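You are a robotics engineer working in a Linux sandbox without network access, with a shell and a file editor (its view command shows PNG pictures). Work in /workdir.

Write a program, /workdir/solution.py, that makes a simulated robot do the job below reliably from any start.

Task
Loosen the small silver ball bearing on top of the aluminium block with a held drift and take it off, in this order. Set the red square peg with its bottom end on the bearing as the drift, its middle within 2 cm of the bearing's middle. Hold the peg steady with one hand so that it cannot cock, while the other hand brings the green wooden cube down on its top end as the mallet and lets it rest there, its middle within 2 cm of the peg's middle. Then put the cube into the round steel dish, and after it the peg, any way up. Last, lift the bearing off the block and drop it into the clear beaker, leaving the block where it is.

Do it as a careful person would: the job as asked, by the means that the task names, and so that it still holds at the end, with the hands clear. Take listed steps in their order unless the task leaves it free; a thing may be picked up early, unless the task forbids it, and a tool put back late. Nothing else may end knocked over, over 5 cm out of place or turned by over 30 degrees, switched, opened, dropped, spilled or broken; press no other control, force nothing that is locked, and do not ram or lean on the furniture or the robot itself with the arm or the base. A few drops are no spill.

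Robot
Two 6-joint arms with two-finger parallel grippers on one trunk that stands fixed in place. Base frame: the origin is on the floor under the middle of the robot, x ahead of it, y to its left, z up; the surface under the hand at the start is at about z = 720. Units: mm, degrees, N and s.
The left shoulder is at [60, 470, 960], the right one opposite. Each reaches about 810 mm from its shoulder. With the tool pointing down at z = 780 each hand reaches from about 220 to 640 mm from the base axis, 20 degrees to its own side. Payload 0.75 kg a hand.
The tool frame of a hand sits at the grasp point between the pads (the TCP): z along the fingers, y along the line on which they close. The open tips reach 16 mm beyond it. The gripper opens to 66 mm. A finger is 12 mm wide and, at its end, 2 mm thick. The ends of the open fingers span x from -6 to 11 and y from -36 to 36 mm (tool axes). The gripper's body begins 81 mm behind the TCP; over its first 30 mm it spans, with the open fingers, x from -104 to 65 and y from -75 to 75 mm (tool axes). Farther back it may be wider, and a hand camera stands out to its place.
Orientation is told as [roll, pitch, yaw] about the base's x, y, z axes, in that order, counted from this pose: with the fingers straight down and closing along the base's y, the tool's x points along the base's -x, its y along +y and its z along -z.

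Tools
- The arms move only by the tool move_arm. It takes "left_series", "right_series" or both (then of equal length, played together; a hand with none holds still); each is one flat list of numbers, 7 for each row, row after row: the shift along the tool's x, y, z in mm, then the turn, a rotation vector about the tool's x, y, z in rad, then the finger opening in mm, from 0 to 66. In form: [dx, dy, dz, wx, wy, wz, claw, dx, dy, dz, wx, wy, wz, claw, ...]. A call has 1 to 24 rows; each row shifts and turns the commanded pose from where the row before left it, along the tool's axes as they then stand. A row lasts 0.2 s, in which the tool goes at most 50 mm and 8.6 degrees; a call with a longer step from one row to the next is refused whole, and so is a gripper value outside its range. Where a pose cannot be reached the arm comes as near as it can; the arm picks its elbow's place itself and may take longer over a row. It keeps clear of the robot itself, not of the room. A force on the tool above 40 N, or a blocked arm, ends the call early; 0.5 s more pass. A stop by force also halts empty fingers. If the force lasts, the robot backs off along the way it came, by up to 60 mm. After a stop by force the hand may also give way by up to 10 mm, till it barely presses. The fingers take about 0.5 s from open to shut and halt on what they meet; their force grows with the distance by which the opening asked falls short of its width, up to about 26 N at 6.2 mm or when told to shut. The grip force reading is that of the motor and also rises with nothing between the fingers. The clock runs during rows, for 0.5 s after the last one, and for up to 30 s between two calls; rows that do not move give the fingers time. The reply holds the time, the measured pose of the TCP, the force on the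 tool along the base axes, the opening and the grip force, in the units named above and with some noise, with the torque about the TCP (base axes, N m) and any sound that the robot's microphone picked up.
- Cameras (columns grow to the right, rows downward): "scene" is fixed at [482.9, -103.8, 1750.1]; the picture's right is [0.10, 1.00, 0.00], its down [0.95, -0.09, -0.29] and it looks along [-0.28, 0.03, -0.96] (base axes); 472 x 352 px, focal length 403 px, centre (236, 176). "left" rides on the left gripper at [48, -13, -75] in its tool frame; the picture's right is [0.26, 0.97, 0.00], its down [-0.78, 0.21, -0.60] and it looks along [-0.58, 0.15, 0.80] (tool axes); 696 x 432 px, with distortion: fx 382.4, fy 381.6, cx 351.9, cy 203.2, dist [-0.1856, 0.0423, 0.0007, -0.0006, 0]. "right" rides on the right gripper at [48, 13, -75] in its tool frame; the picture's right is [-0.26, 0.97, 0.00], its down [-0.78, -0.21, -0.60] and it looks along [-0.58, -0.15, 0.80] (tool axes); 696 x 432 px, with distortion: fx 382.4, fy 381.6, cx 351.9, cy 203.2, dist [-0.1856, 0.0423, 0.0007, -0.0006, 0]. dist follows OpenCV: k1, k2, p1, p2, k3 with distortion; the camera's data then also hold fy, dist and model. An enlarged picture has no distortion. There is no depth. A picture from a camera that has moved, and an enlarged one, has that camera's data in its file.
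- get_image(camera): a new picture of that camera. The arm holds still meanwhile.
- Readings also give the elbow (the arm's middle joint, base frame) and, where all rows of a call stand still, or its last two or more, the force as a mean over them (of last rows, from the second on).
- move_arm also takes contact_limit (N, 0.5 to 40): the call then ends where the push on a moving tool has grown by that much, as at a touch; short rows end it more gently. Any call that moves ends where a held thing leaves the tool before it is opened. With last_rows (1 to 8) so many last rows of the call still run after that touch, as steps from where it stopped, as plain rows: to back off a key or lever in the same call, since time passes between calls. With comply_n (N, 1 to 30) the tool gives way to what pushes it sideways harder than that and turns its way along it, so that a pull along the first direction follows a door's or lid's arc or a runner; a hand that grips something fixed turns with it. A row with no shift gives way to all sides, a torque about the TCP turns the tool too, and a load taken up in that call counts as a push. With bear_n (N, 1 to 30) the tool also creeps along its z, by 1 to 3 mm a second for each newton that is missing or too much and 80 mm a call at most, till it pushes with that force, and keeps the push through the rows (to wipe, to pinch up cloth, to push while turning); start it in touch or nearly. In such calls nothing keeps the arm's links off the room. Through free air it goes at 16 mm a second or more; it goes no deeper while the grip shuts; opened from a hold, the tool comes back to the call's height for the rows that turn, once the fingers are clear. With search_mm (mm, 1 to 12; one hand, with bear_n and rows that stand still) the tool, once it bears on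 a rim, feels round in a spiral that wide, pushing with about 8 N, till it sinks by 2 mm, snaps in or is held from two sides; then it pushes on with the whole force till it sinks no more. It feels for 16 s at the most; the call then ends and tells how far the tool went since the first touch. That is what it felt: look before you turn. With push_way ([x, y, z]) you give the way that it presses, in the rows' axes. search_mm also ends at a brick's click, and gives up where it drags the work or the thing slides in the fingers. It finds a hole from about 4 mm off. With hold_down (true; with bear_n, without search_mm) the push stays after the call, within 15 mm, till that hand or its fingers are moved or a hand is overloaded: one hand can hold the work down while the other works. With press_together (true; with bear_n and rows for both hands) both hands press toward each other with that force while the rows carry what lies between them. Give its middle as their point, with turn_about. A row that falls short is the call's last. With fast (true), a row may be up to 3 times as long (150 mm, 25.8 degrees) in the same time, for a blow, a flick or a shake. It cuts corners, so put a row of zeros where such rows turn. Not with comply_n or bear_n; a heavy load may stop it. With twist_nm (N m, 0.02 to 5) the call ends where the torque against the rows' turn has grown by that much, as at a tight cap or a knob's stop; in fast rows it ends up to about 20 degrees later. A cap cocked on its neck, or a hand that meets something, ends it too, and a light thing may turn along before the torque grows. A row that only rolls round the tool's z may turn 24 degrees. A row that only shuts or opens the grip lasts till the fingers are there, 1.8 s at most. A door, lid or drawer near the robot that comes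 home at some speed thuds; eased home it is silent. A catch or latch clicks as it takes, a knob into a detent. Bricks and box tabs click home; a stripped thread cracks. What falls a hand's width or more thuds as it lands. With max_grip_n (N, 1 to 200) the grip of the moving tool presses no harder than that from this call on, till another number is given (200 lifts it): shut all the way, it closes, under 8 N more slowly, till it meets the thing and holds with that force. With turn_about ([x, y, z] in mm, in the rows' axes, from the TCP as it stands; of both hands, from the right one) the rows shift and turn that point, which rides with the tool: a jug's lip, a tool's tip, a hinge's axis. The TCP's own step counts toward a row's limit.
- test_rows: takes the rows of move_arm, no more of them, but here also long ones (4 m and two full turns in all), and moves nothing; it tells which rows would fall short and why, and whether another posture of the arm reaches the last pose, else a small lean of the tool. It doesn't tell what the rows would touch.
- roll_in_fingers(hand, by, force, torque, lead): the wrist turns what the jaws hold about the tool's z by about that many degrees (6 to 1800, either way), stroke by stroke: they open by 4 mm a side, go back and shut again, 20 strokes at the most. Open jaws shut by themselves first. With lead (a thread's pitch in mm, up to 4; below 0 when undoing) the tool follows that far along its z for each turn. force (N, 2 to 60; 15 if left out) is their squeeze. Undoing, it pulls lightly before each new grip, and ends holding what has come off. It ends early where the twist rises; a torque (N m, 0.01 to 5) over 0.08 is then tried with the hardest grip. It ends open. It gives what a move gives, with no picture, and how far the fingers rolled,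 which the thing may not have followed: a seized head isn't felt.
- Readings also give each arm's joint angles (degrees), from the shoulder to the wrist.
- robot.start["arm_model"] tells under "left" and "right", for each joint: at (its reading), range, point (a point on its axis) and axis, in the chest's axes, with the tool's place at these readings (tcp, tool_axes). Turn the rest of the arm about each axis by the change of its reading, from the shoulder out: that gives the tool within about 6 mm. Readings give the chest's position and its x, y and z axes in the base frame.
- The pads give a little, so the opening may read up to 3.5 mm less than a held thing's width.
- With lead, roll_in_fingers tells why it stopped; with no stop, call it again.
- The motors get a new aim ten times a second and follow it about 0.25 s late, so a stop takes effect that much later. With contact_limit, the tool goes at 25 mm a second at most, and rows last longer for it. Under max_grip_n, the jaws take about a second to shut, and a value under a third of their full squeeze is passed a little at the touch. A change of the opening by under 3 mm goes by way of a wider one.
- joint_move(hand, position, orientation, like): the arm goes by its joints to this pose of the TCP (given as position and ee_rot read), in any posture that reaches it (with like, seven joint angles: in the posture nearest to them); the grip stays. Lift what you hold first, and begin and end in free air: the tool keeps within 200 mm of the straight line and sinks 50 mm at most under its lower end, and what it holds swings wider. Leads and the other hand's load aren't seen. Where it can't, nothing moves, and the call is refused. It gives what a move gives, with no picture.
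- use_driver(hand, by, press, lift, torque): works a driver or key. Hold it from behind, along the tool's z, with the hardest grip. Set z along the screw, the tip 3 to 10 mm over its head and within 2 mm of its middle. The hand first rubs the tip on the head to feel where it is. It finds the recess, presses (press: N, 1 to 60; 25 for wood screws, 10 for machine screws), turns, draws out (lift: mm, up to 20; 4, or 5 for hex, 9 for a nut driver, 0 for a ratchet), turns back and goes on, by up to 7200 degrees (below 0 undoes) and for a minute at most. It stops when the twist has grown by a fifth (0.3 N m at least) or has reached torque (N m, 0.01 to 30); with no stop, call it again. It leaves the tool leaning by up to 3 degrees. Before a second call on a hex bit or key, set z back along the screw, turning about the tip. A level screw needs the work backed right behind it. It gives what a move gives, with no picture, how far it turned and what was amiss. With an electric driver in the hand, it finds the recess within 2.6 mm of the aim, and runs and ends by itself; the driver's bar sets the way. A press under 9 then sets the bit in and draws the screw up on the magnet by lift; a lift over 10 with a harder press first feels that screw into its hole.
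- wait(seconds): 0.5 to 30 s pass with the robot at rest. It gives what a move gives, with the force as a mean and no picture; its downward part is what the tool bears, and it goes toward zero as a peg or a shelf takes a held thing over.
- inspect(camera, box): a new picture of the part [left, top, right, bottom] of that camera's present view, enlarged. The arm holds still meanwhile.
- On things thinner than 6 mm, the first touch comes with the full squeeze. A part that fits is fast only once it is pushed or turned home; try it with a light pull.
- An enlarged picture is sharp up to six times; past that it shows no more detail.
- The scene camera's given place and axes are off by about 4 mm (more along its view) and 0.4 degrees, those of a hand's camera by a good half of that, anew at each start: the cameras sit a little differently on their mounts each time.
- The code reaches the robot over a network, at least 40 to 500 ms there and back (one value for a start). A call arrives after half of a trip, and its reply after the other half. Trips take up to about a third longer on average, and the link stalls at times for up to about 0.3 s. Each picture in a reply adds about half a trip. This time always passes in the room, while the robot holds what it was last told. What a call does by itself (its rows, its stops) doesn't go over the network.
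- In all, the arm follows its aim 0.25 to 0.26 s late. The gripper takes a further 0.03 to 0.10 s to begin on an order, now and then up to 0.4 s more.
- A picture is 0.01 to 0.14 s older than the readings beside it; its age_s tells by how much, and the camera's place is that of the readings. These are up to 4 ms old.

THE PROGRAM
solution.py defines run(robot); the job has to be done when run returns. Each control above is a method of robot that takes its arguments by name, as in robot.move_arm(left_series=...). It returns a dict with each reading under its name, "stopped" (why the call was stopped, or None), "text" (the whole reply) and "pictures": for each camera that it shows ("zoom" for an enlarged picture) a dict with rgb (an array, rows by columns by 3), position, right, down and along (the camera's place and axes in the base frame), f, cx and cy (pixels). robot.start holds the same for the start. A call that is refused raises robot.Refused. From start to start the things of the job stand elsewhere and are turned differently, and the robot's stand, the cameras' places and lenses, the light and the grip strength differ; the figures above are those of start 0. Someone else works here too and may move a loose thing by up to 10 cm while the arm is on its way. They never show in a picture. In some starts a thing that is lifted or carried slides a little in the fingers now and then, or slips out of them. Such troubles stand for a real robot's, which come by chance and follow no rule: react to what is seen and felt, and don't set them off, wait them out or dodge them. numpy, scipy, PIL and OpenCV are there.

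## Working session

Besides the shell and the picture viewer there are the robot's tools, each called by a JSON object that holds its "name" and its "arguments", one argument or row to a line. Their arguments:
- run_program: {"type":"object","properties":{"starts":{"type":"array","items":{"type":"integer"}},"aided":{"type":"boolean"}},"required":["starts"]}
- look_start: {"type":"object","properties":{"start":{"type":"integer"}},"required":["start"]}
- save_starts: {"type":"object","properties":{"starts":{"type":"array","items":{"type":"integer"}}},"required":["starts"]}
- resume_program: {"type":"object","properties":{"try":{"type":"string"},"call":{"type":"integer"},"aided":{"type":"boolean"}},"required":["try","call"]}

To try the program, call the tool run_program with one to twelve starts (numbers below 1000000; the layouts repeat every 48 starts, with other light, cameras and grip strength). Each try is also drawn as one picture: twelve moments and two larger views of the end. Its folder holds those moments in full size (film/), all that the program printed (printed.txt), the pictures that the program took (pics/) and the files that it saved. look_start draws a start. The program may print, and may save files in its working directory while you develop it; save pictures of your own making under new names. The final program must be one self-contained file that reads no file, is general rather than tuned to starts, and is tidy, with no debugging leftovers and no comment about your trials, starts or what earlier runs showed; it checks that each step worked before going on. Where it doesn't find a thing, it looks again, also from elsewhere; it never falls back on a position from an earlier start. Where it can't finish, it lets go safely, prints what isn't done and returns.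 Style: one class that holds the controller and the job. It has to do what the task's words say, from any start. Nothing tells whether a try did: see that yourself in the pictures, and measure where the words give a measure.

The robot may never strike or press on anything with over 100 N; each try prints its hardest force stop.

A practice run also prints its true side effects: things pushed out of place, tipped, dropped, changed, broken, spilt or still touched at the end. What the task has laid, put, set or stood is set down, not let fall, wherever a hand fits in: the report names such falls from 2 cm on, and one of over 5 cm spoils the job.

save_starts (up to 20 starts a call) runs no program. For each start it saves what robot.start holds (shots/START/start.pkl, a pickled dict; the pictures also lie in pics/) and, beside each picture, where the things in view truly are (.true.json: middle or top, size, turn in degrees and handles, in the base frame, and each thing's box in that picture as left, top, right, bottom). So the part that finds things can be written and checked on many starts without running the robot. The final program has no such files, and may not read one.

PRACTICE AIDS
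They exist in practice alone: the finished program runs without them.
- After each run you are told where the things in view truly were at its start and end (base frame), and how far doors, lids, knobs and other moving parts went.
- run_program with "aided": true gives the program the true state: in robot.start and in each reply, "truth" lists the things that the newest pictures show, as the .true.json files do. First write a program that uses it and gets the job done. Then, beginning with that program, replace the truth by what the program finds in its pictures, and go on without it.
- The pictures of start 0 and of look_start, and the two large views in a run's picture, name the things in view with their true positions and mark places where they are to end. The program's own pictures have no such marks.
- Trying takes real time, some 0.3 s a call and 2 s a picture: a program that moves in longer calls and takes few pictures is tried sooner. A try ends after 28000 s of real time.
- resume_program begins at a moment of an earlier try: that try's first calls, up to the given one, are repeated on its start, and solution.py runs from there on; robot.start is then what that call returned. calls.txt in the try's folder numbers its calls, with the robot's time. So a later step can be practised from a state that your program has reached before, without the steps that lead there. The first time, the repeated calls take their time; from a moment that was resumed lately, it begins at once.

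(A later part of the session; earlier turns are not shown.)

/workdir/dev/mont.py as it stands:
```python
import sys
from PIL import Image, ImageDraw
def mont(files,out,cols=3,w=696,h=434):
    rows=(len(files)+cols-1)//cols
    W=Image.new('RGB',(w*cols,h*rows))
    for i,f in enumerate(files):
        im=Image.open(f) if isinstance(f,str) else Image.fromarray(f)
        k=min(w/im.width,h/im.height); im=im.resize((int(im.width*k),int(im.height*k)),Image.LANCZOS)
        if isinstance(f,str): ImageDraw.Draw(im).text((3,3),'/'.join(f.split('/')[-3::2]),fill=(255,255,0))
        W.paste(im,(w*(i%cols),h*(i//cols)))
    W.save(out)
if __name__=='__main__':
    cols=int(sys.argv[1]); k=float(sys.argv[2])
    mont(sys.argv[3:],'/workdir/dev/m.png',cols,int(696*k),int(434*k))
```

```bash
cd /workdir; sed -n 1260,1700p job.py
```

```text
        """Play commanded tool poses and finger openings, as rows."""
        rows, previous = [], self.command[hand]
        for command, opening in zip(commands, openings):
            step = difference(command, previous)
            parts = int(max(np.linalg.norm(step[:3]) / 48, np.linalg.norm(step[3:]) / 8.3)) + 1
            for _ in range(parts):
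                local = np.radians(previous[:3, :3].T @ step[3:] / parts)
                row = [*(previous[:3, :3].T @ step[:3] / parts), *local, opening]
                previous = nudge(previous, step / parts)
                rows.append(([float(value) for value in row], previous))
        for first in range(0, len(rows), 24):
            batch, before = rows[first:first + 24], self.tool(hand)
            reply = self.robot.move_arm(**{hand + '_series': [value for row, _ in batch for value in row]})
            self.command[hand], self.opening[hand] = batch[-1][1], batch[-1][0][6]
            self.read(reply)
            self.forget_flex(hand, *apart(self.tool(hand), before))
            if reply['stopped']:
                self.command[hand] = self.tool_reading(reply, hand)
                self.swing(hand, self.q[hand])
                raise RuntimeError(f"the {hand} arm was stopped ({reply['stopped']})")
            if self.load[hand] and self.opening[hand] == 0 and not self.grips(hand, self.load[hand]):
                raise RuntimeError(f'the {self.load[hand]} has slipped')

    def follow(self, hand, path, pace, start=None):
        """Follow joint angles at up to pace mm a row, commanding ahead of sag and friction.

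        The last command leaves the friction out, so that the arm at rest doesn't creep on.
        Returns the way in which each joint last turned.
        """
        path = np.vstack([self.q[hand] if start is None else start, path])
        tools = arm_chain(hand, path)[0]
        distance, angle = apart(tools[1:], tools[:-1])
        effort = np.max([distance / pace, angle / 6, np.abs(np.diff(path, axis=0)).max(1) / 6], axis=0)
        effort = np.append(0, np.cumsum(effort))
        phases = np.linspace(0, np.pi, int(1.6 * effort[-1]) + 3)
        aims = np.column_stack([np.interp(effort[-1] * (1 - np.cos(phases)) / 2, effort, joint)
                                for joint in path.T])

        def command(q, way):
            sag, band = joint_lag(hand, q)
            trim = (self.trim[hand] * [1 - way, 1 + way]).sum(0) / 2
            return arm_chain(hand, q - sag + band * way - trim)[0]

        commands, way = [], np.zeros(6)
        for before, q in zip(aims, aims[1:]):
            way = np.clip(way + (q - before) / 0.06, -1, 1)
            commands.append(command(q, way))
        commands += 3 * commands[-1:] + [command(aims[-1], np.zeros(6))]
        self.send(hand, commands, [self.opening[hand]] * len(commands))
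        return way

    def move(self, hand, path, pace):
        """Follow a path through free air, and learn from what it missed."""
        way = self.follow(hand, path, pace)
        miss = np.clip(self.q[hand] - path[-1], -0.5, 0.5)
        self.trim[hand] = np.clip(self.trim[hand] + 0.4 * miss * [1 - way, 1 + way], -0.7, 0.7)

    def straight(self, hand, start, T):
        """The joint angles along the straight line from one tool pose to another."""
        path = self.solve(hand, np.array([nudge(start, share * difference(T, start))
                                          for share in np.linspace(0, 1, 7)[1:]]))
        if np.isnan(path).any():
            raise RuntimeError(f'the {hand} arm cannot reach that far')
        return path

    def reach(self, hand, T, within=1.2):
        """Go straight to a nearby pose, and correct a miss of more than within mm sideways."""
        for _ in range(3):
            self.move(hand, self.straight(hand, self.tool(hand), T), 10)
            miss = difference(self.tool(hand), T)
            if np.hypot(miss[0], miss[1]) < within and abs(miss[2]) < 2.5 * within:
                return

    def lower(self, hand, T):
        """Sink to a pose and on, until something underneath holds the hand back."""
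        aim, start = self.tool(hand), None
        for above in (4, 1, -1, -3, -5, -7, -9, -11, -13):
            height, step = self.tool(hand)[2, 3], aim[2, 3] - T[2, 3] - above
            path = self.straight(hand, aim, shifted(T, above * UP))
            self.follow(hand, path, 3, start)
            aim, start = shifted(T, above * UP), path[-1]
            now = self.tool(hand)[2, 3]
            early = np.clip(now - T[2, 3], 0, 2.5)      # an early halt may be a joint that sticks
            if height - now < 0.35 * step and now - aim[2, 3] > 1.5 + 2.5 * early:
                return
        raise RuntimeError(f'the {hand} hand met nothing to rest on')

    def back_off(self, hand):
        """Draw the hand out of close quarters, the way that has most room."""
        T, burden = self.tool(hand), self.burden(hand)
        steps = np.arange(8, 41, 8)[:, None]
        if self.load[hand]:
            veers = np.vstack([np.zeros(3), 0.6 * turn(2, np.arange(0, 360, 45))[..., 0]])
            shifts = [steps * UP + np.maximum(steps - 12, 0) * veer for veer in veers]
        else:
            shifts = [1.2 * steps * way for way in (UP, -T[:3, 2], unit(UP - T[:3, 2]))]
        paths = [self.solve(hand, shifted(T, shift)) for shift in shifts]
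        paths = [path for path in paths if not np.isnan(path).any()]
        rooms = [np.minimum(self.clearance(hand, path, *burden), 25) for path in paths]
        merits = [room.min() + room.mean() / 3 - min(strain(path[-1]), 4) for room, path in zip(rooms, paths)]
        if paths:
            self.move(hand, paths[np.argmax(merits)], 10)

    def travel(self, hand, T, opening=WIDE_OPEN):
        """Go to a pose by a free route; empty fingers take on the opening once they are clear."""
        distance, angle = apart(T, self.tool(hand))
        if distance + angle > 40 and self.clearance(hand, self.q[hand][None], *self.burden(hand))[0] < 14:
            self.back_off(hand)
        if not self.load[hand] and self.opening[hand] != opening:
            self.set_fingers(hand, [opening] * 2)
        goal = self.solve(hand, T)
        if np.isnan(goal).any():
            raise RuntimeError(f'the {hand} arm cannot reach that far')
        self.move(hand, self.route(hand, goal), 24 if self.load[hand] else 36)

    def park(self, hand):
        if apart(self.tool(hand), lookout(hand))[0] > 40:
            self.travel(hand, lookout(hand))

    def set_fingers(self, hand, openings):
        self.send(hand, [self.command[hand]] * len(openings), openings)

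    def open_fingers(self, hand, opening):
        self.set_fingers(hand, [*np.arange(max(self.width[hand] - 3, 0), opening - 3, 4), opening, opening])

    def grips(self, hand, name):
        return -4.5 < self.width[hand] - SIZE[name][0] < 2.5

    # ----------------------------------------------------------------- steps

    def clear_view(self):
        """Take both hands from their first places to the lookouts, upward first if anything is near."""
        for hand in HANDS:
            raised = self.solve(hand, shifted(self.tool(hand), 120 * UP))
            reachable = raised[2] > 25      # the elbow stays bent
            if reachable and self.clearance(hand, self.q[hand][None], WIDE_OPEN)[0] < 30:
                self.swing(hand, raised)
            self.swing(hand, self.solve(hand, lookout(hand)))

    def watch(self, hand, name, near):
        """Go where the hand's camera sees a thing, and make sure of its place."""
        tried = []
        for T in self.viewpoints(hand, name, near):
            if len(tried) < 2 and all(apart(T, earlier)[0] > 50 for earlier in tried):
                tried.append(T)
                self.travel(hand, T)
                self.glance()
                if self.look(hand, name)[name]:
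                    return
        self.suspect(name)
        raise RuntimeError(f'the {hand} camera does not see the {name} in its place')

    def grasp(self, hand, name, T):
        """Bring the fingers round a thing, guided by the hand's camera, and shut them."""
        hold, opening = inverse(self.where(name)) @ T, self.roomy_opening(hand, name, T)
        if sum(apart(T, self.tool(hand))) > 20:
            self.watch(hand, name, backed_off(T))
            self.travel(hand, backed_off(self.where(name) @ hold), opening)
            if self.look(hand, name)[name] is False:
                raise RuntimeError(f'the {name} is not where it was')
        above = 6 * UP if name == 'bearing' else 0
        for _ in range(3):
            self.reach(hand, shifted(self.where(name) @ hold, above))
            if self.look(hand, name)[name] is False:
                raise RuntimeError(f'the {name} is not between the fingers')
            if np.linalg.norm(difference(self.tool(hand), self.where(name) @ hold)[:2]) < 1.6:
                break
        if name == 'bearing':
            self.lower(hand, self.where(name) @ hold)
        width = SIZE[name][0]
        self.set_fingers(hand, [*np.arange(min(width + 12, self.opening[hand] - 4), width - 9, -4), 0, 0])
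        if not self.grips(hand, name):
            self.open_fingers(hand, opening)
            raise RuntimeError(f'the grasp of the {name} failed')

    def pick(self, name, target, hands=HANDS):
        """Lift a thing, held so that it can go to the target if that is possible; gives the hand."""
        if name != 'cube':
            self.release_peg()
        hands = [hand for hand in hands if hand != self.holder]
        support = next((other for other in self.supports(name) if self.rests_on(name, other)), 'table')
        for tries_left in (2, 1, 0):
            choice = self.choose_grasp(name, target, hands) or self.choose_grasp(name, 'table', hands)
            if not choice:
                raise RuntimeError(f'no hand can get at the {name}')
            hand, T = choice
            self.grasp(hand, name, T)
            place = self.where(name)
            self.attach(hand, name)
            grip = self.estimate(name)
            self.back_off(hand)
            self.look(hand)
            if not tries_left or not self.slipping(hand, grip):
                return hand
            print(f'The {name} has slid to the fingertips; taking it anew.')
            self.set_down(hand, place @ inverse(self.estimate(name)))
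            self.let_go(hand, support)
            hands = [hand]

    def slipping(self, hand, first_grip):
        """Whether the hand's load has slid so far that the pads are near its edge."""
        name = self.load[hand]
        grip, half = self.estimate(name), SIZE[name] / 2
        depth = -box_distance(apply(inverse(grip), PINCH[None])[0], -half, half)
        return name in BOXES and apart(grip, first_grip)[0] > 5 and depth < 9

    def set_down(self, hand, T):
        self.reach(hand, shifted(T, 9 * UP))
        self.lower(hand, T)
        self.look(hand)

    def let_go(self, hand, target):
        """Open the fingers, and see that the load stays where it was set down."""
        name = self.load[hand]
        self.open_fingers(hand, self.roomy_opening(hand, name, self.tool(hand)))
        self.detach(hand, target)
        if target == 'beaker':
            self.loosen(name, [10, 10, 0, 0, 0, 0])
        elif self.look(hand, name)[name] is False:
            raise RuntimeError(f'the {name} did not stay on the {target}')

    def put(self, hand, target):
        """Set the hand's load down on or in the target and open the fingers, without leaving."""
        name = self.load[hand]

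        def goal():
            T = self.choose_goal(hand, target)
            if T is None:
                raise RuntimeError(f'the {hand} hand cannot bring the {name} to the {target}')
            return T

        if target != 'table':
            self.watch(hand, target, shifted(goal(), 30 * UP))
        for attempt in range(3):
            self.travel(hand, shifted(goal(), 25 * UP))
            seen = self.look(hand, target)
            if seen.get(name) is False and target != 'table':
                raise RuntimeError(f'the {name} sits wrongly in the fingers')
            if seen.get(target) is False and not attempt:
                self.watch(hand, target, self.tool(hand))
                continue
            T = goal()
            if sum(apart(shifted(T, 25 * UP), self.tool(hand))) > 25:
                continue
            if target == 'beaker':
                self.reach(hand, shifted(T, 20 * UP))
                self.reach(hand, T, 2.5)
                break
            planned = T @ self.estimate(name)
            self.set_down(hand, T)
            miss = difference(self.where(name), planned)
            seated = np.hypot(miss[0], miss[1]) < 4 and abs(miss[2]) < 5 and np.hypot(miss[3], miss[4]) < 5
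            if seated or (target == 'table' and attempt):
                break
            self.reach(hand, shifted(self.tool(hand), 20 * UP), 5)
        else:
            raise RuntimeError(f'the {name} would not settle on the {target}')
        self.let_go(hand, target)

    def transfer(self, name, target):
        """Bring a thing to the target, by way of the table if one grasp won't do."""
        for _ in range(3):
            if self.rests_on(name, target):
                return
            hand = self.pick(name, target)
            self.put(hand, 'table' if self.choose_goal(hand, target) is None else target)
            self.park(hand)
            self.release_peg()
            if self.still_there(name) is False:
                self.search(name)
        if not self.rests_on(name, target):
            raise RuntimeError(f'the {name} could not be brought to the {target}')

    def set_aside(self, name):
        self.release_peg()
        hand = self.pick(name, 'table')
        self.put(hand, 'table')
        self.park(hand)

    def lay_cube_ready(self):
        """Move the cube if it lies too near the block, or where the mallet hand can't get at it."""
        self.mallet = self.mallet or ('left' if self.where('cube')[1, 3] > 20 else 'right')
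        gap = np.linalg.norm((self.where('cube') - self.where('block'))[:2, 3])
        if gap < 110 or not self.choose_grasp('cube', 'table', [self.mallet]):
            self.set_aside('cube')

    def hold_peg(self):
        """Take hold of the standing peg from the side, leaving room for the mallet."""
        hand = OTHER[self.mallet]
        tools, costs = self.rate_holds(self.where('peg'), 8)
        if not np.isfinite(costs.min()):
            self.set_aside('peg')
            raise RuntimeError('the peg could not be held as it stood')
        self.grasp(hand, 'peg', tools[costs.argmin()])
        self.holder, T = hand, self.tool(hand)
        # Bearing down keeps the peg seated while the soft arm creeps; the wrist gives way forward.
        self.follow(hand, self.straight(hand, T, shifted(T, -12 * (UP + T[:3, 2] / 4))), 2)
        self.check_hold()

    def check_hold(self):
        """Look at how the held peg stands, and let go of it if it isn't in its place."""
        self.loosen('peg', [1.5, 1.5, 0.3, 1, 1, 2])
        if self.look(self.holder, 'peg')['peg'] is False or not self.grips(self.holder, 'peg'):
            self.release_peg()
            raise RuntimeError('the peg is not held as it should be')

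    def strike(self):
        """Hold the peg with one hand while the other brings the cube to rest on it."""
        if not self.holder:
            self.hold_peg()
        self.pick('cube', 'peg', [self.mallet])
        self.check_hold()
        self.put(self.mallet, 'peg')
        self.back_off(self.mallet)
        self.read(self.robot.wait(seconds=2))
        self.look(self.mallet, 'cube')
        if not (self.grips(self.holder, 'peg') and self.rests_on('cube', 'peg') and self.rests_on('peg', 'bearing')):
            raise RuntimeError('the cube does not rest on the held peg')
        self.struck = True

    def release_peg(self):
        hand, self.holder = self.holder, None
        if hand:
            self.open_fingers(hand, self.roomy_opening(hand, 'peg', self.tool(hand)))
            self.loosen('peg', [1, 1, 0.3, 1, 1, 1])
            self.look(hand, 'peg')
            self.park(hand)

    def work(self):
        """Do what is left of the job, in its order."""
        self.survey()
        if not self.struck:
            if not self.rests_on('bearing', 'block') and not self.mirages['block']:
                self.suspect('block')
                self.suspects.add('bearing')
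                self.survey()
            self.lay_cube_ready()
            self.transfer('bearing', 'block')
            self.transfer('peg', 'bearing')
            self.strike()
        self.transfer('cube', 'dish')
        self.transfer('peg', 'dish')
        if not self.rests_on('bearing', 'beaker'):
            self.empty_beaker = self.beaker_floor()
            self.transfer('bearing', 'beaker')
        self.survey()
        if self.undone():
            raise RuntimeError('the last look shows that the job is not done')

    def undone(self):
        steps = [] if self.struck else ['striking the held peg on the bearing with the cube']
        return steps + [f'putting the {name} into the {target}'
                        for name, target in (('cube', 'dish'), ('peg', 'dish'), ('bearing', 'beaker'))
                        if not self.rests_on(name, target)]

    def withdraw(self, fully):
        """After a setback: set down what is still carried, and take the hands out of the way."""
        self.read(self.robot.wait(seconds=1))
        for hand in HANDS:
            self.doubt(hand)
            name = self.load[hand]
            if name and (self.opening[hand] or self.width[hand] < SIZE[name][0] - 6):
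                self.last_pose[name] = self.where(name)
                self.load[hand] = None
                del self.base[name]
                self.back_off(hand)
            elif name:
                self.put(hand, 'table')
            if hand != self.holder:
                self.park(hand)
        if fully:
            self.release_peg()

    def run(self):
        """Do the job, taking it up again after a setback; at worst, let go and tell what is left."""
        troubles = (RuntimeError, ValueError, LookupError, self.robot.Refused)
        for attempt in range(12):
            try:
                if attempt:
                    self.withdraw(fully=attempt % 2 == 0)
                else:
                    self.clear_view()
                self.work()
                print('The job is done.')
                return
            except troubles as trouble:
                print(f'Setback: {trouble}.')
        try:
            self.withdraw(fully=True)
        except troubles as trouble:
            print(f'The hands are not clear: {trouble}.')
        print('Not done:', '; '.join(self.undone()))


def run(robot):
    Job(robot).run()
```

```bash
cd /workdir; ls runs/050_start33633; cat runs/050_start33633/printed.txt; wc -l runs/050_start33633/calls.txt; head -150 runs/050_start33633/calls.txt | cut -c1-150; cat dev/strikes.py; cat mk.sh; cat dev/tplan.py
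```

```text
calls.txt
film
film.png
pics
printed.txt
solution.py
Setback: the right hand cannot bring the cube to the peg.
Setback: the right hand cannot bring the cube to the peg.
Setback: the right hand cannot bring the cube to the peg.
Setback: the right hand cannot bring the cube to the peg.
Setback: the right hand cannot bring the cube to the peg.
Setback: the right hand cannot bring the cube to the peg.
Setback: the right hand cannot bring the cube to the peg.
Setback: the right hand cannot bring the cube to the peg.
Setback: the right hand cannot bring the cube to the peg.
The job is done.
644 runs/050_start33633/calls.txt
1 2.5 s joint_move
2 5.1 s joint_move
3 5.2 s get_image
4 5.7 s inspect
5 6.1 s get_image
6 6.5 s inspect
7 6.8 s get_image
8 7.9 s inspect
9 8.2 s get_image
10 11.0 s inspect
11 11.4 s get_image
12 15.0 s inspect
13 15.4 s inspect
14 15.7 s get_image
15 16.4 s get_image
16 23.3 s move_arm
17 24.9 s move_arm
18 25.1 s get_image
19 25.6 s get_image
20 27.3 s move_arm
21 30.5 s move_arm
22 30.6 s get_image
23 34.4 s move_arm
24 34.6 s get_image
25 37.5 s move_arm
26 40.8 s move_arm
27 40.9 s get_image
28 45.1 s move_arm
29 50.8 s move_arm
30 51.7 s move_arm
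31 51.8 s get_image
32 52.2 s get_image
33 56.6 s move_arm
34 56.8 s get_image
35 59.6 s move_arm
36 62.1 s move_arm
37 64.1 s move_arm
38 66.2 s move_arm
39 68.2 s move_arm
40 68.4 s get_image
41 72.9 s move_arm
42 73.0 s get_image
43 75.0 s move_arm
44 80.8 s move_arm
45 85.5 s move_arm
46 85.6 s inspect
47 91.8 s move_arm
48 92.9 s move_arm
49 93.1 s get_image
50 93.5 s get_image
51 95.2 s move_arm
52 99.4 s move_arm
53 99.6 s get_image
54 103.3 s move_arm
55 103.4 s get_image
56 106.2 s move_arm
57 109.6 s move_arm
58 109.8 s get_image
59 116.3 s move_arm
60 118.2 s move_arm
61 118.3 s get_image
62 118.8 s get_image
63 121.2 s move_arm
64 121.4 s get_image
65 124.9 s move_arm
66 126.8 s move_arm
67 127.0 s get_image
68 129.7 s move_arm
69 133.0 s move_arm
70 133.1 s get_image
71 133.6 s get_image
72 135.4 s wait
73 137.7 s move_arm
74 137.9 s get_image
75 140.6 s move_arm
76 142.5 s move_arm
77 144.4 s move_arm
78 146.6 s move_arm
79 148.7 s move_arm
80 150.8 s move_arm
81 152.8 s move_arm
82 153.0 s get_image
83 156.6 s move_arm
84 156.9 s get_image
85 160.4 s move_arm
86 166.1 s move_arm
87 167.8 s move_arm
88 167.9 s inspect
89 168.2 s inspect
90 168.5 s inspect
91 168.8 s inspect
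92 169.1 s inspect
93 169.3 s inspect
94 169.6 s get_image
95 169.9 s get_image
96 177.2 s move_arm
97 178.7 s move_arm
98 178.9 s get_image
99 179.2 s get_image
100 181.8 s move_arm
101 181.9 s get_image
102 185.7 s move_arm
103 187.6 s move_arm
104 187.7 s get_image
105 190.5 s move_arm
106 193.8 s move_arm
107 193.9 s get_image
108 194.5 s get_image
109 196.3 s wait
110 198.6 s move_arm
111 198.8 s get_image
112 201.5 s move_arm
113 203.7 s move_arm
114 205.8 s move_arm
115 207.8 s move_arm
116 209.9 s move_arm
117 210.1 s get_image
118 213.2 s move_arm
119 213.4 s get_image
120 216.9 s move_arm
121 222.6 s move_arm
122 224.1 s move_arm
123 231.7 s move_arm
124 231.9 s get_image
125 233.4 s move_arm
126 239.1 s move_arm
127 241.1 s move_arm
128 241.3 s inspect
129 241.6 s inspect
130 241.9 s inspect
131 242.1 s inspect
132 242.4 s inspect
133 242.7 s inspect
134 242.9 s get_image
135 243.5 s get_image
136 250.1 s move_arm
137 251.4 s move_arm
138 251.6 s get_image
139 252.0 s get_image
140 253.7 s move_arm
141 257.9 s move_arm
142 258.1 s get_image
143 261.7 s move_arm
144 261.8 s get_image
145 264.5 s move_arm
146 267.9 s move_arm
147 268.1 s get_image
148 274.9 s move_arm
149 276.6 s move_arm
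150 276.8 s get_image
import sys,glob,os,re,cv2,numpy as np
from mont import mont
ims=[]
for d in sys.argv[1:]:
    calls=[l.split() for l in open(d+'/calls.txt')]
    pics=sorted(p for p in glob.glob(d+'/pics/*.png') if not os.path.basename(p).startswith('000'))
    shots=[int(c[0]) for c in calls if c[3] in('get_image','inspect')]
    assert len(shots)==len(pics),(len(shots),len(pics))
    waits=[(int(c[0]),float(c[1])-float(calls[int(c[0])-2][1])) for c in calls if c[3]=='wait']
    n=[w for w,dt in waits if calls[w][3]=='get_image' and dt>1.9][-1]
    i=shots.index(n+1); mallet='right' if 'right' in pics[i] else 'left'; holder={'right':'left','left':'right'}[mallet]
    before=[p for p in pics[:i] if holder in os.path.basename(p)]
    print(d,n)
    for p in (before[-1] if 'Setback' not in open(d+'/printed.txt').read() else before[-1],pics[i]):
        im=cv2.imread(p)[...,::-1].copy(); cv2.putText(im,d.split('start')[1],(5,40),0,1.3,(255,0,0),3); ims.append(im)
mont(ims,'/workdir/dev/m.png',6,320,199)
#!/bin/sh
cd /workdir; cat job.py dev/debug_tail.py $1 > solution.py; python3 -m py_compile solution.py
import sys,pickle,time; sys.path[:0]=['/workdir','/workdir/dev']
import numpy as np
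from job import *
from fit0 import truth
np.set_printoptions(precision=0,suppress=True,linewidth=200)
class R:
    Refused=KeyError
    def __init__(s,st): s.start=st
    def wait(s,seconds): return None
class Sim(Job):
    def read(s,r):
        if r: super().read(r)
    def swing(s,h,q): s.q[h]=q
    def follow(s,h,path,pace,start=None):
        s.q[h]=path[-1].copy(); s.len+=np.linalg.norm(np.diff(s.tool(h,path)[:,:3,3],axis=0),axis=1).sum(); s.n+=1
        s.minq=np.minimum(s.minq,[path[:,2].min(),path[:,4].min()]); return np.zeros(6)
    def lower(s,h,T): s.q[h]=s.solve(h,T)
    def set_fingers(s,h,o):
        s.opening[h]=o[-1]; s.width[h]=o[-1]
        if o[-1]==0: s.width[h]=SIZE[s.cur][0]-1
    def look(s,h,aim=None): return dict.fromkeys(SIZE,True)
    def glance(s): pass
    def hold_peg(s):
        s.follow=lambda h,p,pace,start=None: Sim.follow(s,h,p,pace) if not s.holder else None
        super().hold_peg(); del s.follow
    def still_there(s,*a): return True
    def survey(s): pass
    def beaker_floor(s): return 1
    def swing(s,h,q):
        assert np.isfinite(q).all(); s.q[h]=q
    def desc(s,h,touch):
        T=s.tool(h); t=np.degrees(np.arctan2(-T[2,0],-T[2,2])); q=s.q[h]
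        return f"{h[0]}{t:.0f}/{s.clearance(h,q[None],*s.burden(h),touch=touch)[0]:.0f}/{strain(q):.1f}"
    def grasp(s,h,name,T):
        s.cur=name; super().grasp(h,name,T); s.width[h],w=s.roomy_opening(h,name,T),s.width[h]
        s.out.append(name[:2]+':'+s.desc(h,(name,'table')+(('block',) if name=='bearing' else ()))); s.width[h]=w
    def detach(s,h,target):
        s.out.append('>'+target[:3]+':'+s.desc(h,(target,'block','table') if target not in WALL else ('table',))+(f' d{815-s.where("bearing")[2,3]:.0f}' if target=='beaker' else '')); super().detach(h,target)
def make(k,edit=None):
    j=Sim(R(pickle.load(open(f'/workdir/shots/{k}/start.pkl','rb')))); j.out=[]; j.len=0; j.n=0; j.minq=np.array([99,99])
    tr=truth(k)
    if edit: edit(tr)
    for n,T in tr.items(): j.restart(n,T,[1]*6)
    return j
if __name__=='__main__':
  for k in eval(sys.argv[1]):
    j=make(k); t0=time.time()
    import io,contextlib; b=io.StringIO()
    with contextlib.redirect_stdout(b): j.run()
    e=b.getvalue().replace('The job is done.','').replace('\n',' ')
    print(k,' '.join(j.out),f'{j.len/1000:.1f}m {j.n} {time.time()-t0:.0f}s',j.minq,e,flush=True)
```

```bash
cd /workdir; ls dev; python3 dev/mont.py 3 1 runs/050_start33637/pics/22[2-7]_zoom.png
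```

```text
__pycache__
both_tail.py
c0.pkl
c1.pkl
collect1.py
collect2.py
collect3.py
core.py
creep.py
debug_tail.py
digest.py
errm.py
errm2.py
errm3.py
fault_tail.py
fit0.pkl
fit0.py
fit_0.png
fit_1.png
fit_16.png
fit_2.png
fit_33.png
fit_7.png
hold_tail.py
holdz.py
hs.py
job_v1.py
job_v10.py
job_v11.py
job_v12.py
job_v13.py
job_v2.py
job_v3.py
job_v4.py
job_v5edge.py
job_v6.py
job_v7.py
job_v8.py
job_v9.py
lag.py
lag2.py
lag3.py
lean_tail.py
m.png
m0.png
m1.png
m2.png
mkfault.py
mkslide.py
mont.py
p0.txt
p1.txt
plan_all.txt
probe_state.py
r0.pkl
r0.pkl_r1.pkl.rows
r1.pkl
rect.py
replay.py
resume_tail.py
show.py
stiff.py
stiff_tail.py
strikes.py
summ.sh
t164.py
t33.py
t99.py
tab.py
tb2.py
tbeak.py
tblock.py
tchroma.py
tchroma2.py
tcol.py
tdish.py
tex.py
tfar.py
tfar2.py
tfind.py
tips.py
tlie.py
tload.py
tpeg.py
tplan.py
treach.py
tring.py
tsight.py
tstart.py
```

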